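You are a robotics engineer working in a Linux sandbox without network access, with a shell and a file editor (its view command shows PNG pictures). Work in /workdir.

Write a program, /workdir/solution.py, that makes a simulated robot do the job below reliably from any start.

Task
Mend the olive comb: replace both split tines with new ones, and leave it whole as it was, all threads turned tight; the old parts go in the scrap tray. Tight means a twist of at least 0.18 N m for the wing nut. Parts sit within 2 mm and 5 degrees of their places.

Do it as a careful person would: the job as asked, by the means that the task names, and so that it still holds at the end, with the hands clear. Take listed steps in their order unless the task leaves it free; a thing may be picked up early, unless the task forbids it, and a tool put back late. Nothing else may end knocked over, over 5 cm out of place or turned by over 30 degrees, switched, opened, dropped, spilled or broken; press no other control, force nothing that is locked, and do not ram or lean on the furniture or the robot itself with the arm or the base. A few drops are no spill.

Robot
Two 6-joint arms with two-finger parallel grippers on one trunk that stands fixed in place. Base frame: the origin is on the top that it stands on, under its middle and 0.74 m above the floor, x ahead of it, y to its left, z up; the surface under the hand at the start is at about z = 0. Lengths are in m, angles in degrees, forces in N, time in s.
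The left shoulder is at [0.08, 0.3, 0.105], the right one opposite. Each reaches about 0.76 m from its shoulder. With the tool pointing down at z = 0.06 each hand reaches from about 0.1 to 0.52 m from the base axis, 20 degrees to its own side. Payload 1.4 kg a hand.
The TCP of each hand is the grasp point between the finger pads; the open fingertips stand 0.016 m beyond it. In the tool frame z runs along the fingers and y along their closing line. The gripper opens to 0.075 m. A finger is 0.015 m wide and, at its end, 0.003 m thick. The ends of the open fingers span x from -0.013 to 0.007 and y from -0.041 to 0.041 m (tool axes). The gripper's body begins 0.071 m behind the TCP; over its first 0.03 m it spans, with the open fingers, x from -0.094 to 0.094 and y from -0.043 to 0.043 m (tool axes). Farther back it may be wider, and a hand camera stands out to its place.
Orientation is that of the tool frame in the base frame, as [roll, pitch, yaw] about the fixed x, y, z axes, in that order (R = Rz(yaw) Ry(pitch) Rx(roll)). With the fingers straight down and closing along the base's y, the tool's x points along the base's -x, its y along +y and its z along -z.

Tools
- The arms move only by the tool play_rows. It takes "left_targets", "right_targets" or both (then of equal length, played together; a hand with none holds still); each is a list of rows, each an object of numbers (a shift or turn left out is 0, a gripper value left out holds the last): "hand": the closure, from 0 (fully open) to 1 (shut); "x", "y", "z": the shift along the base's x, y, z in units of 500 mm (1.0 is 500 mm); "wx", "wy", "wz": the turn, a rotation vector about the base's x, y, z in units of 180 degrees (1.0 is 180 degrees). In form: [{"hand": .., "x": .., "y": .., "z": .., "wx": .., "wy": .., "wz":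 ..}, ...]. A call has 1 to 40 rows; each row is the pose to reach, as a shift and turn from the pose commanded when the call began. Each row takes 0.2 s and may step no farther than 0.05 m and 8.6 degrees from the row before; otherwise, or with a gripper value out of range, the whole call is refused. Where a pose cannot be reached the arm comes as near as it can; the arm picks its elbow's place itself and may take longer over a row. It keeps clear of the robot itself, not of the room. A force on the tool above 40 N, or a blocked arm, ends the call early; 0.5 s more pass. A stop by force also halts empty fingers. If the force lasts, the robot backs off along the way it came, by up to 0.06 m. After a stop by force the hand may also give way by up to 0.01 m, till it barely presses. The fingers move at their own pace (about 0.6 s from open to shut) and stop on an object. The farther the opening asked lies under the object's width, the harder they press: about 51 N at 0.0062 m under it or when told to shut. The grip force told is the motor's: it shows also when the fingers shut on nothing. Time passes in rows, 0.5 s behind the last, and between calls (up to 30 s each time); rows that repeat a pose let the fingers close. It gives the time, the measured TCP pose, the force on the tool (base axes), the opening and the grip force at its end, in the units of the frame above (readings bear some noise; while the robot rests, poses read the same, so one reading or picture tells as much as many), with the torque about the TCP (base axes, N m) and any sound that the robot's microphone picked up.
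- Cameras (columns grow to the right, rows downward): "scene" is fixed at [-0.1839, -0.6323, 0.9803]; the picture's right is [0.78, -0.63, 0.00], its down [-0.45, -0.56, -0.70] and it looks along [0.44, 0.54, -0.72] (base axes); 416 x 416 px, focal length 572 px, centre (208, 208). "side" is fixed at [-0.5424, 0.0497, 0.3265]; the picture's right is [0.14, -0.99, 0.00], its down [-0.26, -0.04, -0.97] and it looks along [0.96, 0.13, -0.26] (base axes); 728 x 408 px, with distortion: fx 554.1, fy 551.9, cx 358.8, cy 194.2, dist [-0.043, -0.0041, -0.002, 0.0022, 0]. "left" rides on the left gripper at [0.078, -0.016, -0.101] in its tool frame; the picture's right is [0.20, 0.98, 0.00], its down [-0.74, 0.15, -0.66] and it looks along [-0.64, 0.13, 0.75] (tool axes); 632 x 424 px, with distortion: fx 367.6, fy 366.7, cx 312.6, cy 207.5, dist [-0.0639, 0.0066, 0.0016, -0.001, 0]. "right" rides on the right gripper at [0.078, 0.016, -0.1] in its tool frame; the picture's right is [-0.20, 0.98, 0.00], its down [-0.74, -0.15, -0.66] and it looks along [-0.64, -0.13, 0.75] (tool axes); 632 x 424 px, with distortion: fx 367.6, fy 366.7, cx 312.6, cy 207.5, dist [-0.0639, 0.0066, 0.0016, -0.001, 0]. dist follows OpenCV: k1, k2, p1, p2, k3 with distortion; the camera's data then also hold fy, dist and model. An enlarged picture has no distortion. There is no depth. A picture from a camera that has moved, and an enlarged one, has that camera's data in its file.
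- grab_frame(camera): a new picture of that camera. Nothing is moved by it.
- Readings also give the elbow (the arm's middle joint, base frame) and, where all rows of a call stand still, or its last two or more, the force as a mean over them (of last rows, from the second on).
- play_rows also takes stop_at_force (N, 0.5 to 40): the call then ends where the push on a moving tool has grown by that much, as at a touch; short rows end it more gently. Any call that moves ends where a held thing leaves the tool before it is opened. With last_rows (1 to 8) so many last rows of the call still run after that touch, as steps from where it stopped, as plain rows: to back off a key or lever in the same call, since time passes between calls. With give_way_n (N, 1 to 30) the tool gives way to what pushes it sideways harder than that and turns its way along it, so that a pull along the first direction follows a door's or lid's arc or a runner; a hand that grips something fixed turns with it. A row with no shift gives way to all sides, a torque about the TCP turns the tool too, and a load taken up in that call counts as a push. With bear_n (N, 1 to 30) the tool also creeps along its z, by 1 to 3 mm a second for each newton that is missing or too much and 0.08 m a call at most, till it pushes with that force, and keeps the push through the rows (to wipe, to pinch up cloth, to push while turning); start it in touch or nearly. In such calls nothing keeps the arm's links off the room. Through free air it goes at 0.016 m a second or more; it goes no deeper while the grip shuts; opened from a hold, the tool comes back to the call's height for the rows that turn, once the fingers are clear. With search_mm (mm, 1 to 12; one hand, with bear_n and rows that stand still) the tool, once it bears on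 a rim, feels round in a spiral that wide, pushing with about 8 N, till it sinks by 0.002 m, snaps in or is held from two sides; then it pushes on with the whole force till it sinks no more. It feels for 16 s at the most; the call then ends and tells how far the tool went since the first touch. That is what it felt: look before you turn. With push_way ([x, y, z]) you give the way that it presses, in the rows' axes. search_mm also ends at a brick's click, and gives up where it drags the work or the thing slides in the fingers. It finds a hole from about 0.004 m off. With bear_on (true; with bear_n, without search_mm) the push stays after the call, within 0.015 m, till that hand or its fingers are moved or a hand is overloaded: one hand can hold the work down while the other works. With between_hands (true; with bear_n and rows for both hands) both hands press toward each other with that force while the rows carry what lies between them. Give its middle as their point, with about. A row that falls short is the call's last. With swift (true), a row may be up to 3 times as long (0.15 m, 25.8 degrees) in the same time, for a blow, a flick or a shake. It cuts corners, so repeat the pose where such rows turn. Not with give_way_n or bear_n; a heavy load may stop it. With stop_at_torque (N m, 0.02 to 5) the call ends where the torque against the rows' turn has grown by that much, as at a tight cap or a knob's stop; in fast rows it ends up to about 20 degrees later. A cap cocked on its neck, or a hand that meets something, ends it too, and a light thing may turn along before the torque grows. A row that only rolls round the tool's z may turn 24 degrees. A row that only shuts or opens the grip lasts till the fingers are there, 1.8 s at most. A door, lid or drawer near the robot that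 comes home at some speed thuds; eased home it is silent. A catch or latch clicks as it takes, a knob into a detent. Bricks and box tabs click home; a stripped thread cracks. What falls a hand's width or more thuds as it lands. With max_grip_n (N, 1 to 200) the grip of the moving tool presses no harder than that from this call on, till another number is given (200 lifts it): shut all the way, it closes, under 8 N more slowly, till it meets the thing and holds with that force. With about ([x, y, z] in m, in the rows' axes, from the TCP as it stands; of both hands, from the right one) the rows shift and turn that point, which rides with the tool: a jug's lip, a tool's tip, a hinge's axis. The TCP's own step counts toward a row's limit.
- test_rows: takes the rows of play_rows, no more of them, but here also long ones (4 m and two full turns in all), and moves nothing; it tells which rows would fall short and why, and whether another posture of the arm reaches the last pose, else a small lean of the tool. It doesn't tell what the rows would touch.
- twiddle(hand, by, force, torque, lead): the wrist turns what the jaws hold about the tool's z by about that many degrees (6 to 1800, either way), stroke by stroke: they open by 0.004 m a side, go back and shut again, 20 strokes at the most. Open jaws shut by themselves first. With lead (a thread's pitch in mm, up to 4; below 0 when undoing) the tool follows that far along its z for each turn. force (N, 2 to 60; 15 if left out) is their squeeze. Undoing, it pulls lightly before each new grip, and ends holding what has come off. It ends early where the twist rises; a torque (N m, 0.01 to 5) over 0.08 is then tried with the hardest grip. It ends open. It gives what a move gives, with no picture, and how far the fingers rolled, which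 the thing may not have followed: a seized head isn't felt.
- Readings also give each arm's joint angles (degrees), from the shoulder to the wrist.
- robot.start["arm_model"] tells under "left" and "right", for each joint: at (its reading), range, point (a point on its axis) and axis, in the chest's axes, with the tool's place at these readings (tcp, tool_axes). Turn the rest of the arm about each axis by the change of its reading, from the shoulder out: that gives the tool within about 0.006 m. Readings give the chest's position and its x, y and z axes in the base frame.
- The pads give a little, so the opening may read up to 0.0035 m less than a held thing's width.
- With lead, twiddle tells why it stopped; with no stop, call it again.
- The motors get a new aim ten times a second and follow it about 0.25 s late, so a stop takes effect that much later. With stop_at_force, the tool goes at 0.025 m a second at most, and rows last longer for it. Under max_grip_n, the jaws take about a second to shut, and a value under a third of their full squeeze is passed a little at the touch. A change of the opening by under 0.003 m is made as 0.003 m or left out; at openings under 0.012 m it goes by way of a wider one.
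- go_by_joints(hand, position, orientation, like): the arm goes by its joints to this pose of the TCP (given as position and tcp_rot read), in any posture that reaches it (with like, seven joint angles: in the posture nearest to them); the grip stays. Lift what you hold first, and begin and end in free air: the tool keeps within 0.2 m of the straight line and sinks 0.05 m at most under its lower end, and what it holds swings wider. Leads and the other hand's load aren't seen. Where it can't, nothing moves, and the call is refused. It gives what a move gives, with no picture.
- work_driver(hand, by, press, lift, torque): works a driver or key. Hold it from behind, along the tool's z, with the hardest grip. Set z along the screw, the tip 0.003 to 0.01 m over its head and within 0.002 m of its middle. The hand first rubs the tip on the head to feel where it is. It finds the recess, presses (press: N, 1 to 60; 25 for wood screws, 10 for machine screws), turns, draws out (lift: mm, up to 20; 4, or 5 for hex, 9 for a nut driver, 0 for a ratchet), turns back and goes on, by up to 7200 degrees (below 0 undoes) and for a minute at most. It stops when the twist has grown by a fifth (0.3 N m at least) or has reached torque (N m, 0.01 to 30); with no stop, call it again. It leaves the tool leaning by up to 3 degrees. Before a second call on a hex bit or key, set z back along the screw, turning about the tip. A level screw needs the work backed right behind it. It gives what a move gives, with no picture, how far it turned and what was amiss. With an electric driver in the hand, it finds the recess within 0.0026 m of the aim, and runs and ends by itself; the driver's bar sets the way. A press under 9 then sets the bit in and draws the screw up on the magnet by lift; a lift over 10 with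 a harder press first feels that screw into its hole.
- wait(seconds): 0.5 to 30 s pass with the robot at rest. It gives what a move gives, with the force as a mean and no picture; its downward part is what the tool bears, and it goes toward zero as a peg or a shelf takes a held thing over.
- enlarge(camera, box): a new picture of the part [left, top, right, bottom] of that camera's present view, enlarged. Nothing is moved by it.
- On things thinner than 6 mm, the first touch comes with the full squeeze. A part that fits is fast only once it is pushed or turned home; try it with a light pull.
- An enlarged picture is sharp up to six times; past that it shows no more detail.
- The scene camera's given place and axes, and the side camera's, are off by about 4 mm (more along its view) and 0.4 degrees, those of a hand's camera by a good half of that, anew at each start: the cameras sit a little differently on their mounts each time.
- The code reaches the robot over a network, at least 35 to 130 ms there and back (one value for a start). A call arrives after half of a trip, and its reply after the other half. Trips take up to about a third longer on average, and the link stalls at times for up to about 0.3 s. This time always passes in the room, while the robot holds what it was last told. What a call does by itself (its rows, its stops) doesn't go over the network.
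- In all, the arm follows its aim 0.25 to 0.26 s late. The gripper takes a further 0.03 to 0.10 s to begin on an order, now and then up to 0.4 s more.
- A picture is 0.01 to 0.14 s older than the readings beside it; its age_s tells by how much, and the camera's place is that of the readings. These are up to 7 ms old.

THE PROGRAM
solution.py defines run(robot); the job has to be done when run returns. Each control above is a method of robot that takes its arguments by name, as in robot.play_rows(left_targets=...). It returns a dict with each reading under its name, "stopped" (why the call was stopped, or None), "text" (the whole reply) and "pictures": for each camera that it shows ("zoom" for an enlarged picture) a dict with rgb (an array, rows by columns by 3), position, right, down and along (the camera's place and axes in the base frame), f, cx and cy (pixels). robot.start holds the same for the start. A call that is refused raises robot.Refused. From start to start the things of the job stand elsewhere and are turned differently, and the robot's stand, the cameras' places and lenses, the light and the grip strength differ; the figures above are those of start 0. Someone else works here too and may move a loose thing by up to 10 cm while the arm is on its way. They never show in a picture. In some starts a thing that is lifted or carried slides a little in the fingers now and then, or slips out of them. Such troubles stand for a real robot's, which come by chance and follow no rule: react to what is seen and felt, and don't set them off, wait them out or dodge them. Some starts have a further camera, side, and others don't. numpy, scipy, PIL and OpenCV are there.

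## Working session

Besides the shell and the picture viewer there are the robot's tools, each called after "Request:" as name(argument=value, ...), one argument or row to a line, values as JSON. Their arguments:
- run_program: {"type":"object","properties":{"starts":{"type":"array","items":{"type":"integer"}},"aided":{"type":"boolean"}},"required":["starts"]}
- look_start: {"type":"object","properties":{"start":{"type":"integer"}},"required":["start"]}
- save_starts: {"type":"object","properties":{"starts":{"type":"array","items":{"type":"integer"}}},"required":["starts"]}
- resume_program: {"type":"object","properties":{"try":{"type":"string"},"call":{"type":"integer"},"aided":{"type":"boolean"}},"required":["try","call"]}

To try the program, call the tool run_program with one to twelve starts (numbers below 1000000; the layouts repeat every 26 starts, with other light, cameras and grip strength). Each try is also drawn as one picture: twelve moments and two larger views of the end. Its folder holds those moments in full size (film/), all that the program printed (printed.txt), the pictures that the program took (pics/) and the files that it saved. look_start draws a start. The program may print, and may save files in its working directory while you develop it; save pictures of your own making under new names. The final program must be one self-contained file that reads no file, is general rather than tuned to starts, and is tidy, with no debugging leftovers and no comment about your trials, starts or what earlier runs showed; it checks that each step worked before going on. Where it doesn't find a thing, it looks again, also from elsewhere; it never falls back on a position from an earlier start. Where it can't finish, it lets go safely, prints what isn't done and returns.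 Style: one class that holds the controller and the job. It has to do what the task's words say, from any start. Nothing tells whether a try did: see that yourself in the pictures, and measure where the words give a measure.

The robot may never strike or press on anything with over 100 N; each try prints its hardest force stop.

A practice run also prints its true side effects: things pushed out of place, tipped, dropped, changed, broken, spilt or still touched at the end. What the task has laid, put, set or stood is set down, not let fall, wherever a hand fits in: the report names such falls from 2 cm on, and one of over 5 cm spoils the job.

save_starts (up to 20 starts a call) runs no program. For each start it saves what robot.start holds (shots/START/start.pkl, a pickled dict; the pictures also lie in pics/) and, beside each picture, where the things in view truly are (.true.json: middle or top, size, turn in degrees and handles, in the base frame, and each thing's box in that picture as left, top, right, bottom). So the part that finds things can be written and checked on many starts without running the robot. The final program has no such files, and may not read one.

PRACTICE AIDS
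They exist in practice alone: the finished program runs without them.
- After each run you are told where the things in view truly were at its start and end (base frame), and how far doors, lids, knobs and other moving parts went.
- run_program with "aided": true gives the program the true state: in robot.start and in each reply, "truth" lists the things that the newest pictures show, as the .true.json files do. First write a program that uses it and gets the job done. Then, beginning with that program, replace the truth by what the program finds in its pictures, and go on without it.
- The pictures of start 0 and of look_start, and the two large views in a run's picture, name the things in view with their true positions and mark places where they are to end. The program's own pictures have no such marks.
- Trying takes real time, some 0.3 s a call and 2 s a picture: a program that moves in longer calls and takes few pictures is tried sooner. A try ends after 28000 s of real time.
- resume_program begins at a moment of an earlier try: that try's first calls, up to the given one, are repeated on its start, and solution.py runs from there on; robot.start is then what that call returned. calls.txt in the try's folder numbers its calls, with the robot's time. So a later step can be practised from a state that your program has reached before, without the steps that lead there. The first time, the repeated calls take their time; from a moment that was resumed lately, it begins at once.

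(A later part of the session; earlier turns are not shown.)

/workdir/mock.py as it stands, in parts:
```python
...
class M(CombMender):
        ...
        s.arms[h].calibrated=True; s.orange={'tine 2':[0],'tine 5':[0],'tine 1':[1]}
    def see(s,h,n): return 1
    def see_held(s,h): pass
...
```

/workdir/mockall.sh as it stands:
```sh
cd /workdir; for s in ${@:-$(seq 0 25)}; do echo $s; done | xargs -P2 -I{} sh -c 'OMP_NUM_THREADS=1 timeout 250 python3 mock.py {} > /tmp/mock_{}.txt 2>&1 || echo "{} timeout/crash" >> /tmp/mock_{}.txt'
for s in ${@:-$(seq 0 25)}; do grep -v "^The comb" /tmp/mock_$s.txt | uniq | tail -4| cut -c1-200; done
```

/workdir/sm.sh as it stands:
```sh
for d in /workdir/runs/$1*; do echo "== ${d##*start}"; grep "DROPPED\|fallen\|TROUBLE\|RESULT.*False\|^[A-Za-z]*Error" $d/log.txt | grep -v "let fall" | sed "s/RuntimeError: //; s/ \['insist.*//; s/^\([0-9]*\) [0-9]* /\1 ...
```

```bash
cd /workdir && grep -n "def see(" mock.py mock2.py; sed -i 's/def see(s,hand,name)/def see(s,hand,name,clearly=False)/; s/def see(s, hand, name)/def see(s, hand, name, clearly=False)/; s/def see(s,h,n)/def see(s,h,n,clearly=False)/; s/def see(s,\*a)/def see(s,*a,**k)/' mock.py;  grep -n "def see(" mock.py; time bash mockall.sh 2>&1 | cut -c1-110 | tail -30
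```

```text
mock.py:37:    def see(s,h,n): return 1
37:    def see(s,h,n,clearly=False): return 1
0 Pr[ 339 -251] l6:5.0 l18:3.4 l/1 l/0 (75) l/0 (70) l/5 l/3 l/1 l6:5.0 l/0 l6:5.0 l18:3.4 l/0 l18:3.4 l6:5.0 
1 Pr[ 374 -245] l18:3.2 l18:3.4 l/0 r/0 (72) r/0 (82) l/1 l/1 l/0 l18:3.2 l/0 l18:3.2 r18:3.5 relay l/1 r/0 r1
2 Pr[ 273 -300] l18:3.4 r18:2.0 l/2 r/0 (75) r/0 (75) l/1 l/3 l/2 l18:3.4 l/0 l18:3.4 r18:2.0 r/0 r18:2.0 l18:
3 back2 l6:2.2 l18:3.2 l/1 l/0 (72) l/0 (82) l/3 l/1 l/1 l6:2.2 l/0 l6:2.2 l18:3.2 l/0 l18:3.2 l6:2.2 sim 605 
4 back2 l18:3.2 l6:3.0 l/1 r/0 (72) r/0 (75) l/1 l/1 l/1 l18:3.2 l/0 l18:3.2 l6:3.0 l/0 l6:3.0 l18:3.2 sim 607
5 back3 slide[ 21. -23.   6.] l0:5.2 l18:3.2 l/1 l/0 (78) l/0 (71) l/3 l/1 l/1 l0:5.2 l/0 l0:5.2 l18:3.2 l/0 l
6 back4 r18:3.2 r12:0.7 r/0 r/0 (72) r/0 (68) r/1 r/1 r/0 r18:3.2 r/0 r18:3.2 r12:0.7 r/0 r12:0.7 r18:3.2 sim 
7 Pr[ 245 -407] slide[ 28. -33.  10.] l18:3.2 l18:3.4 l/0 l/0 (76) l/0 (76) l/1 l/1 l/0 l18:3.2 l/0 l18:3.2 l1
8 back2 slide[-49.  30.  -7.] l6:3.1 l18:3.2 l/2 l/0 (76) l/0 (75) l/5 l/3 l/2 l6:3.1 l/0 l6:3.1 l18:3.2 l/0 l
9 Pr[ 273 -300] l6:5.6 l18:2.7 l/1 l/0 (80) l/0 (82) l/5 l/3 l/1 l6:5.6 l/0 l6:5.6 l18:2.7 l/0 l18:2.7 l6:5.6 
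10 back2 slide[-11.   0.   4.] l6:2.5 l18:2.6 l/1 l/0 (72) l/0 (77) l/3 l/3 l/1 l6:2.5 l/0 l6:2.5 l18:2.6 l/0 
11 Pr[ 197 -463] slide[-17. -22.   5.] slide[ -7. -11.   3.] r6:2.3 l6:2.3 l/2 r/0 (75) r/0 (69) l/1 r/5 l/2 r
12 Pr[ 273 -300] slide[-87. -41.  21.] l6:3.5 l18:3.2 l/2 l/0 (81) l/0 (77) l/7 l/3 l/2 l6:3.5 l/0 l6:3.5 l18:
13 Pr[ 261 -373] l18:3.4 l18:3.2 l/0 l/0 (71) l/0 (81) l/5 l/3 l/0 l18:3.4 l/0 l18:3.4 l18:3.2 l/0 l18:3.2 l18
14 Pr[ 223 -437] back3 slide[-31.   4.   9.] l18:2.3 l6:2.7 l/2 r/3 (46) r/0 (36) l/1 l/1 l/2 l18:2.3 l/0 l18:
15 Pr[ 133 -501] back3 l18:2.3 r0:5.2 r/1 l/0 (70) r/0 (75) r/1 r/1 r/1 l18:2.3 l/0 l18:2.3 r0:5.2 r/0 r0:5.2 
16 Pr[  60 -513] back2 l18:3.3 r0:3.3 r/0 r/0 (75) r/2 (65) r/1 r/1 r/0 l18:3.3 l/0 l18:3.3 r0:3.3 r/0 r0:3.3 
17 Pr[ 374 -245] slide[22. -6.  9.] l6:6.5 l18:2.5 l/1 l/0 (67) l/0 (69) l/3 l/1 l/1 l6:6.5 l/0 l6:6.5 l18:2.5
18 back5 slide[30. 26. -9.] l18:3.0 l18:3.2 l/0 l/0 (72) l/0 (77) l/3 l/3 l/0 l18:3.0 l/0 l18:3.0 l18:3.2 l/0 
19 back3 r6:2.4 l6:6.8 r/1 r/0 (77) r/0 (81) l/1 r/5 r/1 r6:2.4 r/0 r6:2.4 l6:6.8 l/0 l6:6.8 r6:2.4 sim 634 cp
20 Pr[ 378 -300] l18:3.1 l6:6.1 l/1 r/0 (72) r/2 (67) l/1 l/1 l/1 l18:3.1 l/0 l18:3.1 l6:6.1 l/0 l6:6.1 l18:3.
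21 Pr[ 245 -407] slide[29. -0.  0.] l18:3.2 l18:3.3 l/0 l/0 (80) l/0 (71) l/1 l/1 l/0 l18:3.2 l/0 l18:3.2 l18:
22 back3 slide[ 23. -10.   7.] l6:6.4 l18:3.2 l/1 l/0 (80) l/0 (73) l/3 l/3 l/1 l6:6.4 l/0 l6:6.4 l18:3.2 l/0 
23 Pr[ 197 -463] slide[-1. -7. -5.] r18:3.2 r18:3.4 r/0 r/0 (79) r/0 (73) l/1 r/5 r/0 r18:3.2 r/0 r18:3.2 r18:
24 Pr[ 270 -337] l18:3.4 l18:3.2 l/0 l/0 (79) l/0 (71) l/5 l/3 l/0 l18:3.4 l/0 l18:3.4 l18:3.2 l/0 l18:3.2 l18
25 Pr[ 270 -337] slide[12.  4.  5.] l6:7.3 l18:2.1 l/1 l/0 (80) l/0 (72) l/3 l/3 l/1 l6:7.3 l/0 l6:7.3 l18:2.1
real	5m47.046s
user	11m1.278s
sys	0m5.422s
```

Request:
run_program(
  starts=[215,222,224,208,211,213,217,218,220,221,229,231],
  aided=false,
)

```text
start 215: the program ran to its end; ended at 894 s after 618 calls; force stops 0; side effects: none; picture: runs/038_start215/film.png
truly, at the start (base frame, m): olive comb middle [0.236, 0.238, 0.026], turned -120.0 degrees; tine middle [0.295, 0.34, 0.058], turned -120.0 degrees; tine middle [0.225, 0.615, 0.054], turned -90.0 degrees; tine middle [0.271, 0.299, 0.058], turned -120.0 degrees; tine middle [0.259, 0.278, 0.058], turned -120.0 degrees; tine middle [0.225, 0.565, 0.054], turned -90.0 degrees; tine middle [0.235, 0.236, 0.058], turned -120.0 degrees; keeper bar middle [0.265, 0.288, 0.036], turned -120.0 degrees; wing nut middle [0.318, 0.379, 0.053], turned -120.0 degrees; wing nut middle [0.212, 0.197, 0.053], turned -120.0 degrees; split tine middle [0.283, 0.319, 0.058], turned -120.0 degrees; split tine middle [0.247, 0.257, 0.058], turned -120.0 degrees; scrap tray top [0.193, -0.039, 0.004], turned -91.0 degrees; leaflet middle [0.526, 0.344, 0.133], turned -93.0 degrees; scrap tray middle [0.193, -0.039, 0.014], turned -91.0 degrees
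truly, at the end (base frame, m): olive comb middle [0.229, 0.248, 0.026], turned -119.0 degrees; tine middle [0.286, 0.351, 0.058], turned -121.0 degrees; tine middle [0.24, 0.267, 0.058], turned -179.0 degrees; tine middle [0.263, 0.309, 0.058], turned -116.0 degrees; tine middle [0.252, 0.288, 0.058], turned -109.0 degrees; tine middle [0.275, 0.33, 0.058], turned -175.0 degrees; tine middle [0.229, 0.246, 0.058], turned -109.0 degrees; keeper bar middle [0.258, 0.298, 0.036], turned -119.0 degrees; wing nut middle [0.308, 0.391, 0.053], turned -94.0 degrees; wing nut middle [0.207, 0.207, 0.053], turned -42.0 degrees; split tine middle [0.2, -0.045, 0.01], turned -64.0 degrees; split tine middle [0.167, -0.033, 0.01], turned -43.0 degrees; scrap tray top [0.193, -0.039, 0.004], turned -91.0 degrees; scrap tray middle [0.193, -0.039, 0.014], turned -91.0 degrees
The comb is mended.

start 222: the program ran to its end; ended at 883 s after 630 calls; force stops 0; side effects: none; picture: runs/038_start222/film.png
truly, at the start (base frame, m): olive comb middle [0.448, 0.104, 0.026], turned -9.0 degrees; tine middle [0.332, 0.122, 0.058], turned -9.0 degrees; tine middle [0.235, -0.025, 0.054], turned 0.0 degrees; tine middle [0.379, 0.115, 0.058], turned -9.0 degrees; tine middle [0.403, 0.111, 0.058], turned -9.0 degrees; tine middle [0.285, -0.025, 0.054], turned 0.0 degrees; tine middle [0.45, 0.104, 0.058], turned -9.0 degrees; keeper bar middle [0.391, 0.113, 0.036], turned -9.0 degrees; wing nut middle [0.287, 0.129, 0.053], turned -9.0 degrees; wing nut middle [0.495, 0.097, 0.053], turned -9.0 degrees; split tine middle [0.355, 0.119, 0.058], turned -9.0 degrees; split tine middle [0.426, 0.108, 0.058], turned -9.0 degrees; scrap tray top [0.746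, -0.133, 0.004], turned 30.0 degrees; leaflet middle [0.569, 0.288, 0.133], turned -5.0 degrees; scrap tray middle [0.746, -0.133, 0.014], turned 30.0 degrees
truly, at the end (base frame, m): olive comb middle [0.457, 0.112, 0.026], turned -8.0 degrees; tine middle [0.34, 0.127, 0.058], turned -13.0 degrees; tine middle [0.436, 0.115, 0.058], turned 19.0 degrees; tine middle [0.388, 0.121, 0.058], turned -16.0 degrees; tine middle [0.412, 0.118, 0.058], turned -8.0 degrees; tine middle [0.364, 0.125, 0.058], turned -12.0 degrees; tine middle [0.46, 0.112, 0.058], turned -10.0 degrees; keeper bar middle [0.4, 0.12, 0.036], turned -7.0 degrees; wing nut middle [0.296, 0.134, 0.053], turned 49.0 degrees; wing nut middle [0.504, 0.105, 0.053], turned -30.0 degrees; split tine middle [0.71, -0.115, 0.01], turned 13.0 degrees; split tine middle [0.733, -0.172, 0.014], turned 20.0 degrees; scrap tray top [0.746, -0.133, 0.004], turned 30.0 degrees; leaflet middle [0.569, 0.288, 0.133], turned -5.0 degrees
Trouble: the fingers do not hold the second nut
The comb is mended.

start 224: the program ran to its end; ended at 855 s after 612 calls; force stops 0; side effects: none; picture: runs/038_start224/film.png
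truly, at the start (base frame, m): olive comb middle [0.345, -0.107, 0.026], turned -12.0 degrees; tine middle [0.23, -0.084, 0.058], turned -12.0 degrees; tine middle [0.078, 0.099, 0.054], turned -45.0 degrees; tine middle [0.277, -0.093, 0.058], turned -12.0 degrees; tine middle [0.3, -0.098, 0.058], turned -12.0 degrees; tine middle [0.113, 0.064, 0.054], turned -45.0 degrees; tine middle [0.347, -0.108, 0.058], turned -12.0 degrees; keeper bar middle [0.289, -0.096, 0.036], turned -12.0 degrees; wing nut middle [0.186, -0.075, 0.053], turned -12.0 degrees; wing nut middle [0.391, -0.117, 0.053], turned -12.0 degrees; split tine middle [0.253, -0.089, 0.058], turned -12.0 degrees; split tine middle [0.324, -0.103, 0.058], turned -12.0 degrees; scrap tray top [0.478, -0.424, 0.004], turned -42.0 degrees; scrap tray middle [0.478, -0.424, 0.014], turned -42.0 degrees; leaflet middle [0.554, 0.066, 0.133], turned -45.0 degrees
truly, at the end (base frame, m): olive comb middle [0.339, -0.125, 0.026], turned -16.0 degrees; tine middle [0.225, -0.093, 0.058], turned -16.0 degrees; tine middle [0.318, -0.119, 0.058], turned -81.0 degrees; tine middle [0.272, -0.106, 0.058], turned -16.0 degrees; tine middle [0.295, -0.112, 0.058], turned -16.0 degrees; tine middle [0.248, -0.1, 0.058], turned -46.0 degrees; tine middle [0.341, -0.125, 0.058], turned -15.0 degrees; keeper bar middle [0.283, -0.109, 0.036], turned -15.0 degrees; wing nut middle [0.182, -0.081, 0.053], turned 125.0 degrees; wing nut middle [0.384, -0.138, 0.053], turned 32.0 degrees; split tine middle [0.493, -0.445, 0.01], turned 87.0 degrees; split tine middle [0.47, -0.411, 0.01], turned -37.0 degrees; scrap tray top [0.478, -0.424, 0.004], turned -42.0 degrees; leaflet middle [0.554, 0.066, 0.133], turned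 -45.0 degrees
The comb is mended.

start 208: the program ran to its end; ended at 1109 s after 800 calls; force stops 0; side effects: none; picture: runs/038_start208/film.png
truly, at the start (base frame, m): olive comb middle [0.341, 0.258, 0.026], turned -140.0 degrees; tine middle [0.431, 0.334, 0.058], turned -140.0 degrees; tine middle [0.594, 0.417, 0.054], turned -135.0 degrees; tine middle [0.394, 0.303, 0.058], turned -140.0 degrees; tine middle [0.376, 0.288, 0.058], turned -140.0 degrees; tine middle [0.559, 0.382, 0.054], turned -135.0 degrees; tine middle [0.339, 0.257, 0.058], turned -140.0 degrees; keeper bar middle [0.385, 0.295, 0.036], turned -140.0 degrees; wing nut middle [0.466, 0.363, 0.053], turned -140.0 degrees; wing nut middle [0.304, 0.228, 0.053], turned -140.0 degrees; split tine middle [0.413, 0.318, 0.058], turned -140.0 degrees; split tine middle [0.358, 0.272, 0.058], turned -140.0 degrees; scrap tray top [0.163, -0.101, 0.004], turned -162.0 degrees; leaflet middle [0.505, 0.054, 0.133], turned -150.0 degrees; scrap tray middle [0.163, -0.101, 0.014], turned -162.0 degrees
truly, at the end (base frame, m): olive comb middle [0.324, 0.264, 0.026], turned -146.0 degrees; tine middle [0.422, 0.329, 0.058], turned -140.0 degrees; tine middle [0.343, 0.276, 0.058], turned -165.0 degrees; tine middle [0.382, 0.302, 0.058], turned -149.0 degrees; tine middle [0.363, 0.289, 0.058], turned -137.0 degrees; tine middle [0.402, 0.316, 0.058], turned 179.0 degrees; tine middle [0.323, 0.262, 0.058], turned -132.0 degrees; keeper bar middle [0.373, 0.295, 0.036], turned -146.0 degrees; wing nut middle [0.459, 0.355, 0.053], turned -7.0 degrees; wing nut middle [0.285, 0.237, 0.053], turned 17.0 degrees; split tine middle [0.141, -0.097, 0.013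], turned 119.0 degrees; split tine middle [0.161, -0.117, 0.01], turned -104.0 degrees; scrap tray top [0.163, -0.101, 0.004], turned -162.0 degrees; scrap tray middle [0.163, -0.101, 0.014], turned -162.0 degrees; leaflet middle [0.505, 0.054, 0.133], turned -150.0 degrees
Trouble: the left arm fell short: stopped in row 10 (left hand): the held thing left the tool; the commanded pose is now the measured one
Trouble: the left arm fell short: stopped in row 5 (left hand): the held thing left the tool; the commanded pose is now the measured one
Trouble: the left arm fell short: stopped in row 5 (left hand): the held thing left the tool; the commanded pose is now the measured one
Trouble: the second nut is not where it was
The comb is mended.

start 211: the program ran to its end; ended at 807 s after 552 calls; force stops 0; side effects: none; picture: runs/038_start211/film.png
truly, at the start (base frame, m): olive comb middle [0.321, 0.122, 0.026], turned -159.0 degrees; tine middle [0.43, 0.165, 0.058], turned -159.0 degrees; tine middle [0.523, 0.346, 0.054], turned -135.0 degrees; tine middle [0.386, 0.147, 0.058], turned -159.0 degrees; tine middle [0.363, 0.138, 0.058], turned -159.0 degrees; tine middle [0.488, 0.311, 0.054], turned -135.0 degrees; tine middle [0.319, 0.121, 0.058], turned -159.0 degrees; keeper bar middle [0.375, 0.143, 0.036], turned -159.0 degrees; wing nut middle [0.472, 0.181, 0.053], turned -159.0 degrees; wing nut middle [0.277, 0.104, 0.053], turned -159.0 degrees; split tine middle [0.408, 0.156, 0.058], turned -159.0 degrees; split tine middle [0.341, 0.13, 0.058], turned -159.0 degrees; scrap tray top [0.142, -0.107, 0.004], turned -134.0 degrees; scrap tray middle [0.142, -0.107, 0.014], turned -134.0 degrees; leaflet middle [0.545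, -0.081, 0.133], turned -130.0 degrees
truly, at the end (base frame, m): olive comb middle [0.307, 0.14, 0.026], turned -164.0 degrees; tine middle [0.421, 0.172, 0.058], turned -168.0 degrees; tine middle [0.328, 0.146, 0.058], turned 121.0 degrees; tine middle [0.374, 0.159, 0.058], turned -177.0 degrees; tine middle [0.351, 0.152, 0.058], turned -174.0 degrees; tine middle [0.398, 0.166, 0.058], turned 150.0 degrees; tine middle [0.305, 0.14, 0.058], turned -180.0 degrees; keeper bar middle [0.363, 0.156, 0.036], turned -165.0 degrees; wing nut middle [0.464, 0.184, 0.053], turned 161.0 degrees; wing nut middle [0.262, 0.127, 0.053], turned -8.0 degrees; split tine middle [0.127, -0.093, 0.01], turned 108.0 degrees; split tine middle [0.149, -0.122, 0.01], turned -97.0 degrees; scrap tray top [0.142, -0.107, 0.004], turned -134.0 degrees; scrap tray middle [0.142, -0.107, 0.014], turned -134.0 degrees; leaflet middle [0.545, -0.081, 0.133], turned -130.0 degrees
The comb is mended.

start 213: the program ran to its end; ended at 868 s after 570 calls; force stops 0; side effects: none; picture: runs/038_start213/film.png
truly, at the start (base frame, m): olive comb middle [0.236, 0.16, 0.026], turned -167.0 degrees; tine middle [0.351, 0.187, 0.058], turned -167.0 degrees; tine middle [0.559, 0.382, 0.054], turned -135.0 degrees; tine middle [0.304, 0.176, 0.058], turned -167.0 degrees; tine middle [0.281, 0.17, 0.058], turned -167.0 degrees; tine middle [0.523, 0.346, 0.054], turned -135.0 degrees; tine middle [0.234, 0.159, 0.058], turned -167.0 degrees; keeper bar middle [0.293, 0.173, 0.036], turned -167.0 degrees; wing nut middle [0.395, 0.197, 0.053], turned -167.0 degrees; wing nut middle [0.191, 0.149, 0.053], turned -167.0 degrees; split tine middle [0.328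, 0.181, 0.058], turned -167.0 degrees; split tine middle [0.258, 0.165, 0.058], turned -167.0 degrees; scrap tray top [0.266, -0.13, 0.004], turned -143.0 degrees; scrap tray middle [0.266, -0.13, 0.014], turned -143.0 degrees; leaflet middle [0.608, 0.015, 0.133], turned -133.0 degrees
truly, at the end (base frame, m): olive comb middle [0.226, 0.158, 0.026], turned -167.0 degrees; tine middle [0.341, 0.185, 0.058], turned -167.0 degrees; tine middle [0.247, 0.163, 0.058], turned 148.0 degrees; tine middle [0.294, 0.174, 0.058], turned -169.0 degrees; tine middle [0.271, 0.168, 0.058], turned -170.0 degrees; tine middle [0.317, 0.179, 0.058], turned 133.0 degrees; tine middle [0.224, 0.158, 0.058], turned -167.0 degrees; keeper bar middle [0.282, 0.171, 0.036], turned -167.0 degrees; wing nut middle [0.385, 0.195, 0.053], turned 4.0 degrees; wing nut middle [0.18, 0.148, 0.053], turned 123.0 degrees; split tine middle [0.254, -0.13, 0.01], turned -2.0 degrees; split tine middle [0.277, -0.143, 0.01], turned -77.0 degrees; scrap tray top [0.266, -0.13, 0.004], turned -143.0 degrees; scrap tray middle [0.266, -0.13, 0.014], turned -143.0 degrees
The comb is mended.

start 217: the program ran to its end; ended at 784 s after 571 calls; force stops 0; side effects: none; picture: runs/038_start217/film.png
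truly, at the start (base frame, m): olive comb middle [0.318, 0.173, 0.026], turned -164.0 degrees; tine middle [0.431, 0.206, 0.058], turned -164.0 degrees; tine middle [0.594, 0.417, 0.054], turned -135.0 degrees; tine middle [0.385, 0.192, 0.058], turned -164.0 degrees; tine middle [0.362, 0.186, 0.058], turned -164.0 degrees; tine middle [0.559, 0.382, 0.054], turned -135.0 degrees; tine middle [0.316, 0.172, 0.058], turned -164.0 degrees; keeper bar middle [0.374, 0.189, 0.036], turned -164.0 degrees; wing nut middle [0.475, 0.219, 0.053], turned -164.0 degrees; wing nut middle [0.273, 0.159, 0.053], turned -164.0 degrees; split tine middle [0.408, 0.199, 0.058], turned -164.0 degrees; split tine middle [0.339, 0.179, 0.058], turned -164.0 degrees; scrap tray top [0.208, -0.138, 0.004], turned -173.0 degrees; scrap tray middle [0.208, -0.138, 0.014], turned -173.0 degrees; leaflet middle [0.684, 0.036, 0.133], turned -137.0 degrees
truly, at the end (base frame, m): olive comb middle [0.311, 0.179, 0.026], turned -167.0 degrees; tine middle [0.426, 0.205, 0.058], turned -172.0 degrees; tine middle [0.402, 0.2, 0.058], turned 129.0 degrees; tine middle [0.379, 0.194, 0.058], turned -167.0 degrees; tine middle [0.356, 0.189, 0.058], turned -169.0 degrees; tine middle [0.332, 0.184, 0.058], turned 136.0 degrees; tine middle [0.309, 0.178, 0.058], turned -170.0 degrees; keeper bar middle [0.368, 0.192, 0.036], turned -167.0 degrees; wing nut middle [0.47, 0.215, 0.053], turned -60.0 degrees; wing nut middle [0.265, 0.169, 0.052], turned 121.0 degrees; split tine middle [0.196, -0.158, 0.01], turned 125.0 degrees; split tine middle [0.2, -0.116, 0.01], turned -101.0 degrees; scrap tray top [0.208, -0.138, 0.004], turned -173.0 degrees; scrap tray middle [0.208, -0.138,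 0.014], turned -173.0 degrees
The comb is mended.

start 218: the program ran to its end; ended at 829 s after 578 calls; force stops 0; side effects: none; picture: runs/038_start218/film.png
truly, at the start (base frame, m): olive comb middle [0.387, 0.225, 0.026], turned -160.0 degrees; tine middle [0.498, 0.267, 0.058], turned -160.0 degrees; tine middle [0.594, 0.417, 0.054], turned -135.0 degrees; tine middle [0.453, 0.25, 0.058], turned -160.0 degrees; tine middle [0.43, 0.241, 0.058], turned -160.0 degrees; tine middle [0.559, 0.382, 0.054], turned -135.0 degrees; tine middle [0.385, 0.225, 0.058], turned -160.0 degrees; keeper bar middle [0.442, 0.246, 0.036], turned -160.0 degrees; wing nut middle [0.54, 0.282, 0.053], turned -160.0 degrees; wing nut middle [0.343, 0.209, 0.053], turned -160.0 degrees; split tine middle [0.475, 0.258, 0.058], turned -160.0 degrees; split tine middle [0.408, 0.233, 0.058], turned -160.0 degrees; scrap tray top [0.178, -0.053, 0.004], turned -98.0 degrees; scrap tray middle [0.178, -0.053, 0.014], turned -98.0 degrees; leaflet middle [0.526, -0.047, 0.133], turned -138.0 degrees
truly, at the end (base frame, m): olive comb middle [0.378, 0.232, 0.026], turned -158.0 degrees; tine middle [0.488, 0.276, 0.058], turned -161.0 degrees; tine middle [0.399, 0.24, 0.058], turned 171.0 degrees; tine middle [0.444, 0.258, 0.058], turned -158.0 degrees; tine middle [0.421, 0.249, 0.058], turned -158.0 degrees; tine middle [0.466, 0.267, 0.058], turned 156.0 degrees; tine middle [0.377, 0.231, 0.058], turned -157.0 degrees; keeper bar middle [0.433, 0.253, 0.036], turned -159.0 degrees; wing nut middle [0.53, 0.292, 0.053], turned 8.0 degrees; wing nut middle [0.335, 0.215, 0.053], turned 173.0 degrees; split tine middle [0.171, -0.048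, 0.01], turned -35.0 degrees; split tine middle [0.18, -0.07, 0.01], turned 104.0 degrees; scrap tray top [0.178, -0.053, 0.004], turned -98.0 degrees; scrap tray middle [0.178, -0.053, 0.014], turned -98.0 degrees; leaflet middle [0.526, -0.047, 0.133], turned -138.0 degrees
The comb is mended.

start 220: the program ran to its end; ended at 832 s after 579 calls; force stops 0; side effects: none; picture: runs/038_start220/film.png
truly, at the start (base frame, m): olive comb middle [0.386, 0.262, 0.026], turned -162.0 degrees; tine middle [0.499, 0.297, 0.058], turned -162.0 degrees; tine middle [0.594, 0.417, 0.054], turned -135.0 degrees; tine middle [0.453, 0.283, 0.058], turned -162.0 degrees; tine middle [0.43, 0.276, 0.058], turned -162.0 degrees; tine middle [0.559, 0.382, 0.054], turned -135.0 degrees; tine middle [0.384, 0.261, 0.058], turned -162.0 degrees; keeper bar middle [0.442, 0.279, 0.036], turned -162.0 degrees; wing nut middle [0.542, 0.311, 0.053], turned -162.0 degrees; wing nut middle [0.342, 0.247, 0.053], turned -162.0 degrees; split tine middle [0.476, 0.29, 0.058], turned -162.0 degrees; split tine middle [0.407, 0.268, 0.058], turned -162.0 degrees; scrap tray top [0.27, -0.064, 0.004], turned -104.0 degrees; scrap tray middle [0.27, -0.064, 0.014], turned -104.0 degrees; leaflet middle [0.639, 0.031, 0.133], turned -132.0 degrees
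truly, at the end (base frame, m): olive comb middle [0.38, 0.262, 0.026], turned -162.0 degrees; tine middle [0.492, 0.298, 0.058], turned -163.0 degrees; tine middle [0.401, 0.269, 0.058], turned 152.0 degrees; tine middle [0.447, 0.283, 0.058], turned -158.0 degrees; tine middle [0.424, 0.276, 0.058], turned -162.0 degrees; tine middle [0.469, 0.291, 0.058], turned 165.0 degrees; tine middle [0.378, 0.262, 0.058], turned -162.0 degrees; keeper bar middle [0.435, 0.28, 0.036], turned -163.0 degrees; wing nut middle [0.535, 0.312, 0.053], turned -157.0 degrees; wing nut middle [0.335, 0.248, 0.053], turned -58.0 degrees; split tine middle [0.288, -0.098, 0.01], turned -80.0 degrees; split tine middle [0.278, -0.053, 0.01], turned -108.0 degrees; scrap tray top [0.27, -0.064, 0.004], turned -104.0 degrees; scrap tray middle [0.27, -0.064, 0.014], turned -104.0 degrees
The comb is mended.

start 221: the program ran to its end; ended at 760 s after 522 calls; force stops 0; side effects: none; picture: runs/038_start221/film.png
truly, at the start (base frame, m): olive comb middle [0.336, 0.232, 0.026], turned -112.0 degrees; tine middle [0.38, 0.342, 0.058], turned -112.0 degrees; tine middle [0.594, 0.417, 0.054], turned -135.0 degrees; tine middle [0.362, 0.297, 0.058], turned -112.0 degrees; tine middle [0.353, 0.275, 0.058], turned -112.0 degrees; tine middle [0.559, 0.382, 0.054], turned -135.0 degrees; tine middle [0.335, 0.231, 0.058], turned -112.0 degrees; keeper bar middle [0.358, 0.286, 0.036], turned -112.0 degrees; wing nut middle [0.397, 0.384, 0.053], turned -112.0 degrees; wing nut middle [0.319, 0.189, 0.053], turned -112.0 degrees; split tine middle [0.371, 0.32, 0.058], turned -112.0 degrees; split tine middle [0.344, 0.253, 0.058], turned -112.0 degrees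; scrap tray top [0.134, 0.053, 0.004], turned -138.0 degrees; leaflet middle [0.515, -0.032, 0.133], turned -122.0 degrees; scrap tray middle [0.134, 0.053, 0.014], turned -138.0 degrees
truly, at the end (base frame, m): olive comb middle [0.332, 0.231, 0.026], turned -110.0 degrees; tine middle [0.372, 0.342, 0.058], turned -108.0 degrees; tine middle [0.339, 0.252, 0.058], turned -166.0 degrees; tine middle [0.355, 0.297, 0.058], turned -107.0 degrees; tine middle [0.347, 0.275, 0.058], turned -106.0 degrees; tine middle [0.364, 0.32, 0.058], turned -166.0 degrees; tine middle [0.331, 0.23, 0.058], turned -110.0 degrees; keeper bar middle [0.351, 0.286, 0.036], turned 70.0 degrees; wing nut middle [0.388, 0.384, 0.053], turned 169.0 degrees; wing nut middle [0.315, 0.187, 0.053], turned -83.0 degrees; split tine middle [0.125, 0.069, 0.01], turned -61.0 degrees; split tine middle [0.144, 0.039, 0.01], turned -87.0 degrees; scrap tray top [0.133, 0.054, 0.004], turned -138.0 degrees; leaflet middle [0.515, -0.032, 0.133], turned -122.0 degrees
The comb is mended.

start 229: the program ran to its end; ended at 845 s after 564 calls; force stops 0; side effects: none; picture: runs/038_start229/film.png
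truly, at the start (base frame, m): olive comb middle [0.256, 0.29, 0.026], turned -81.0 degrees; tine middle [0.237, 0.407, 0.058], turned -81.0 degrees; tine middle [0.225, 0.615, 0.054], turned -90.0 degrees; tine middle [0.245, 0.359, 0.058], turned -81.0 degrees; tine middle [0.249, 0.336, 0.058], turned -81.0 degrees; tine middle [0.225, 0.565, 0.054], turned -90.0 degrees; tine middle [0.256, 0.288, 0.058], turned -81.0 degrees; keeper bar middle [0.247, 0.347, 0.036], turned -81.0 degrees; wing nut middle [0.229, 0.451, 0.053], turned -81.0 degrees; wing nut middle [0.264, 0.244, 0.053], turned -81.0 degrees; split tine middle [0.241, 0.383, 0.058], turned -81.0 degrees; split tine middle [0.252, 0.312, 0.058], turned -81.0 degrees; scrap tray top [0.232, -0.018, 0.004], turned -120.0 degrees; scrap tray middle [0.232, -0.018, 0.014], turned -120.0 degrees; leaflet middle [0.51, 0.438, 0.133], turned -98.0 degrees
truly, at the end (base frame, m): olive comb middle [0.248, 0.29, 0.026], turned -78.0 degrees; tine middle [0.224, 0.405, 0.058], turned -76.0 degrees; tine middle [0.229, 0.382, 0.058], turned -124.0 degrees; tine middle [0.234, 0.358, 0.058], turned -82.0 degrees; tine middle [0.239, 0.335, 0.058], turned -76.0 degrees; tine middle [0.244, 0.311, 0.058], turned 177.0 degrees; tine middle [0.249, 0.288, 0.058], turned -88.0 degrees; keeper bar middle [0.236, 0.347, 0.036], turned -78.0 degrees; wing nut middle [0.215, 0.45, 0.053], turned -119.0 degrees; wing nut middle [0.258, 0.244, 0.052], turned -78.0 degrees; split tine middle [0.267, -0.042, 0.01], turned 135.0 degrees; split tine middle [0.23, -0.01, 0.01], turned 106.0 degrees; scrap tray top [0.232, -0.018, 0.004], turned -120.0 degrees; scrap tray middle [0.232, -0.018, 0.014], turned -120.0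 degrees
Trouble: the first nut is not where it was
The comb is mended.

start 231: the program ran to its end; ended at 1010 s after 754 calls; force stops 0; side effects: none; picture: runs/038_start231/film.png
truly, at the start (base frame, m): olive comb middle [0.267, 0.014, 0.026], turned -38.0 degrees; tine middle [0.174, 0.086, 0.058], turned -38.0 degrees; tine middle [0.275, 0.265, 0.054], turned -90.0 degrees; tine middle [0.212, 0.057, 0.058], turned -38.0 degrees; tine middle [0.231, 0.042, 0.058], turned -38.0 degrees; tine middle [0.275, 0.215, 0.054], turned -90.0 degrees; tine middle [0.269, 0.013, 0.058], turned -38.0 degrees; keeper bar middle [0.221, 0.049, 0.036], turned -38.0 degrees; wing nut middle [0.138, 0.114, 0.053], turned -38.0 degrees; wing nut middle [0.304, -0.015, 0.053], turned -38.0 degrees; split tine middle [0.193, 0.071, 0.058], turned -38.0 degrees; split tine middle [0.25, 0.027, 0.058], turned -38.0 degrees; scrap tray top [0.296, -0.385, 0.004], turned -82.0 degrees; scrap tray middle [0.296, -0.385, 0.014], turned -82.0 degrees; leaflet middle [0.558, -0.052, 0.133], turned -93.0 degrees
truly, at the end (base frame, m): olive comb middle [0.267, 0.02, 0.026], turned -48.0 degrees; tine middle [0.189, 0.108, 0.058], turned -51.0 degrees; tine middle [0.205, 0.09, 0.058], turned 116.0 degrees; tine middle [0.221, 0.073, 0.058], turned -42.0 degrees; tine middle [0.237, 0.054, 0.058], turned -37.0 degrees; tine middle [0.253, 0.037, 0.058], turned 147.0 degrees; tine middle [0.269, 0.018, 0.058], turned -34.0 degrees; keeper bar middle [0.229, 0.064, 0.036], turned -49.0 degrees; wing nut middle [0.159, 0.142, 0.053], turned -93.0 degrees; wing nut middle [0.299, -0.015, 0.053], turned 80.0 degrees; split tine middle [0.286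, -0.405, 0.01], turned 122.0 degrees; split tine middle [0.299, -0.372, 0.01], turned -98.0 degrees; scrap tray top [0.296, -0.385, 0.004], turned -82.0 degrees; scrap tray middle [0.296, -0.385, 0.014], turned -82.0 degrees
Trouble: the right arm comes too near the robot's body
Trouble: the right arm fell short: stopped in row 14 (right hand): the held thing left the tool; the commanded pose is now the measured one
The comb is mended.
```

```bash
cd /workdir; cp -r src src_038; for d in runs/038*; do grep " tighten .* z " $d/log.txt | grep True | awk -v s=${d##*start} '{printf "%s %s z%s:", s,$4,$7; for(i=(NF-7>9?NF-7:9);i<=NF;i++) printf " %s",$i; print ""}'; done; grep -h "TROUBLE" runs/038*/log.txt | sed 's/RuntimeError: //; s/stopped in row.*hand): //; s/; the commanded.*one//' | cut -c1-200
```

```text
208 second z42.1: 48:0.16 56:0.25 60:0.28 64:0.29 68:0.32 72:0.36 76:0.50 80:0.46,1
208 first z41.9: 112:0.30,2 116:0.34,2 120:0.34,2 124:0.32,2 128:0.35,2 132:0.34,2 136:0.41,2 140:0.45,2
211 second z42.3: 48:0.24 52:0.34 56:0.34 60:0.31 64:0.34 68:0.42 72:0.37 76:0.36
211 first z41.7: 8:0.08 16:0.61,5
213 second z42.1: 92:0.27 96:0.31 100:0.40 104:0.28 108:0.40 112:0.35,3 116:0.45,3 120:0.37,7
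213 first z42.0: 8:0.14 16:0.27 20:0.26 24:0.26 28:0.34 32:0.35 36:0.38 40:0.42,1
215 second z41.6: 92:0.28 96:0.26 100:0.30 104:0.35 108:0.30 112:0.44 116:0.38,1 120:0.37,1
215 first z42.1: 8:-0.01 16:0.61
217 second z41.9: 108:0.26 112:0.28 116:0.25 120:0.39 124:0.31 128:0.34,1 132:0.39,1 136:0.45,1
217 first z42.0: 32:0.27 36:0.25 40:0.34,1 44:0.32,1 48:0.36,1 52:0.35,1 56:0.41,1 60:0.41,1
218 second z41.7: 64:0.06 72:0.22 76:0.24 80:0.32 84:0.33 88:0.44 92:0.33 96:0.43
218 first z41.7: 60:0.28,1 64:0.28,1 68:0.40,1 72:0.31,1 76:0.37,1 80:0.39,1 84:0.37 88:0.40,1
220 second z41.9: 156:0.30 160:0.30 164:0.23 168:0.32,1 172:0.41,1 176:0.37,1 180:0.35,1 184:0.39,1
220 first z41.9: 8:0.05 16:0.44,5
221 second z42.2: 136:0.12 144:0.13 152:0.13 160:0.24 164:0.29 168:0.34 172:0.47 176:0.60,1
221 first z41.8: 52:0.29 56:0.29 60:0.29 64:0.38 68:0.31 72:0.36 76:0.42 80:0.42
222 second z41.7: 92:0.23 96:0.30 100:0.25 104:0.32,1 108:0.31,1 112:0.35 116:0.38,1 120:0.47,1
222 first z42.0: 8:0.05 16:0.53
224 second z41.2: 64:0.31,1 68:0.38,1 72:0.34,1 76:0.25,1 80:0.42,3 84:0.33,3 88:0.34,2 92:0.40,2
224 first z42.0: 8:0.00 16:0.39,2 20:0.52,5
229 second z41.2: 112:0.17 120:0.23,1 124:0.25,1 128:0.27,1 132:0.32,1 136:0.34,1 140:0.43,1 144:0.40,1
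229 first z42.0: 16:0.23 20:0.20 24:0.27 28:0.32,1 32:0.32,1 36:0.35,1 40:0.43,1 44:0.44,1
231 second z42.5: 140:0.31,1 144:0.28,1 148:0.34,2 152:0.29,2 156:0.42,2 160:0.38,2 164:0.38,2 168:0.40,2
231 first z41.8: 8:0.25 12:0.52,2
115 166 TROUBLE the left arm fell short: the held thing left the tool ['insist', 'lay_aside', 'lay_down', 'bring', 'approach', 'travel', 'play', 'command', 'send']
314 465 TROUBLE the left arm fell short: the held thing left the tool ['insist', 'fit', 'bring', 'approach', 'travel', 'play', 'command', 'send']
370 545 TROUBLE the left arm fell short: the held thing left the tool ['insist', 'fit', 'pick', 'take', 'slide', 'follow', 'play', 'command', 'send']
488 724 TROUBLE the second nut is not where it was ['insist', 'fit_nut', 'start_thread', 'pick', 'take', 'approach', 'see', 'lose']
116 206 TROUBLE the fingers do not hold the second nut ['insist', 'lay_aside', 'undo', 'grip_nut', 'close_on']
302 478 TROUBLE the first nut is not where it was ['insist', 'fit_nut', 'start_thread', 'pick', 'take', 'approach', 'see', 'lose']
56 57 TROUBLE the right arm comes too near the robot's body ['insist', 'lay_aside', 'undo', 'turn', 'follow', 'play', 'command', 'send']
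280 417 TROUBLE the right arm fell short: the held thing left the tool ['insist', 'scrap', 'lay_down', 'bring', 'approach', 'travel', 'play', 'command', 'send']
```

View /workdir/runs/038_start208/film.png

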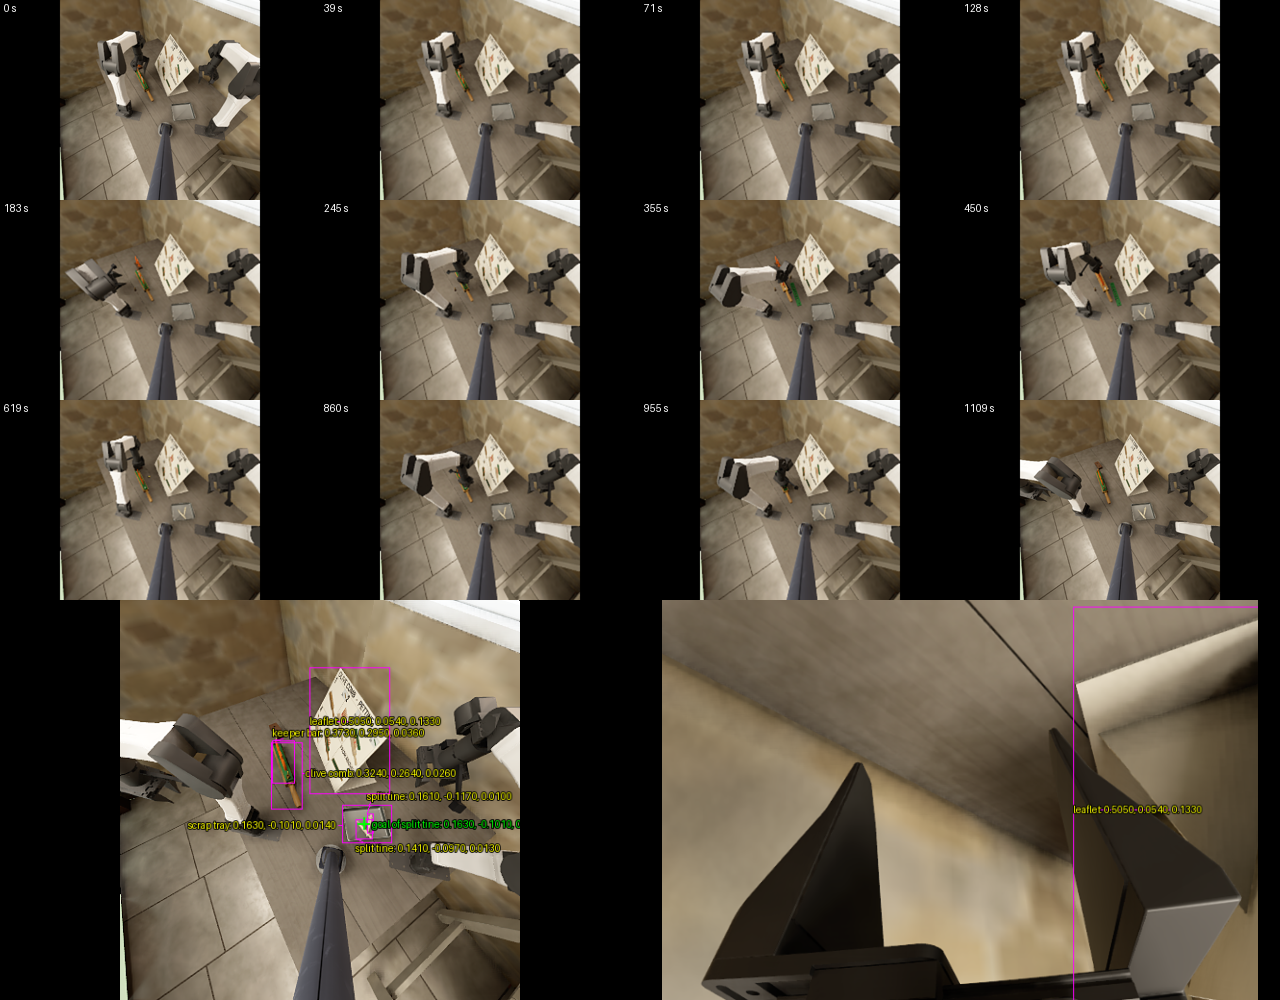

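```bash
cd /workdir && awk '$1>=108 && $1<=124' runs/038_start222/log.txt | cut -c1-130; echo; awk '$1>=297 && $1<=325' runs/038_start229/log.txt | grep -v "match.*False" | cut -c1-130 | head -24; echo;  awk '$1>=484 && $1<=510' runs/038_start208/log.txt | grep -v "match.*False" | cut -c1-130 | head -20
```

```text
111 200 ===== take off the second nut cpu 47
111 200 strokes second nut left 6 162.0 least 3.0
113 202 match left comb q 0.77 n 427 [-2.5 -0.6 -3.9  0.6  1.1  0.4] False
113 202 match left second nut q 0.76 n 97 [-0.   0.  -0.2 -0.   0.   0. ] False
113 202 height 41.70 seen 41.45
116 206 closed on second nut 0.0
116 206 TROUBLE RuntimeError: the fingers do not hold the second nut ['insist', 'lay_aside', 'undo', 'grip_nut', 'close_on']
118 208 strokes second nut left 6 162.0 least 3.5
120 210 match left comb q 0.71 n 446 [ 0.7  1.1 -3.2  0.6  0.9  0.7] False
120 210 match left second nut q 0.76 n 90 [-0.   0.1 -0.2 -0.   0.  11.9] False
120 210 height 41.63 seen 41.46

299 474 ===== run down the first nut cpu 65
299 474 strokes first nut left 0 -102.0 least 1.2
299 474 pick first nut left cost 2.0 rank 0
301 478 match left first nut q 0.01 n 268 [ 1.3  0.2 -0.   0.  -0.  -1.2] True
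302 478 spot left first nut 0.78 [278. 453. 142.]
302 478 spot left first nut 0.78 [278. 453. -35.]
302 478 spot left first nut 0.53 [221. 378. 110.]
302 478 TROUBLE RuntimeError: the first nut is not where it was ['insist', 'fit_nut', 'start_thread', 'pick', 'take', 'approach', 
310 489 track first nut q 0.81 104.0 [288. 299.  -2.   1.   0. -66.]
316 501 track first nut q 0.71 479.0 [288. 298.  -3.  -0.   1. 114.]
316 501 fallen first nut True z 0 lean 0
316 501 strokes first nut left 0 -102.0 least 1.2
316 501 pick first nut left cost 2.0 rank 0
320 512 closed on first nut 15.8
322 515 closed on first nut 15.8

484 718 closed on first nut 16.0
485 721 ===== tighten the second nut cpu 81
485 721 strokes second nut left 18 156.0 least 3.4
485 721 pick second nut left cost 3.5 rank 0
487 724 match left second nut q 0.16 n 221 [ -0.2 -14.9   0.1  -0.2  -0.1  -5. ] True
488 724 spot left second nut 0.73 [ 519.  414. -121.]
488 724 spot left second nut 0.73 [521. 415.  54.]
488 724 spot left second nut 0.72 [445. 243. -21.]
488 724 TROUBLE RuntimeError: the second nut is not where it was ['insist', 'fit_nut', 'start_thread', 'pick', 'take', 'approach',
496 737 track second nut q 0.67 120.0 [452. 240.  11. -90.   8.  25.]
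502 749 track second nut q 0.66 444.0 [ 455.  238.    8.   -7. -114. -110.]
502 749 fallen second nut False z 9 lean 90
502 749 pick second nut left cost 15.4 rank 28
504 759 match left second nut q 0.55 n 128 [ 0.8 -0.1  1.2 -2.6 -2.2 -0.4] True
505 759 spot left second nut 0.78 [435. 234. 130.]
505 759 spot left second nut 0.73 [456. 251.   6.]
505 759 spot left second nut 0.66 [ 461.  238. -165.]
```

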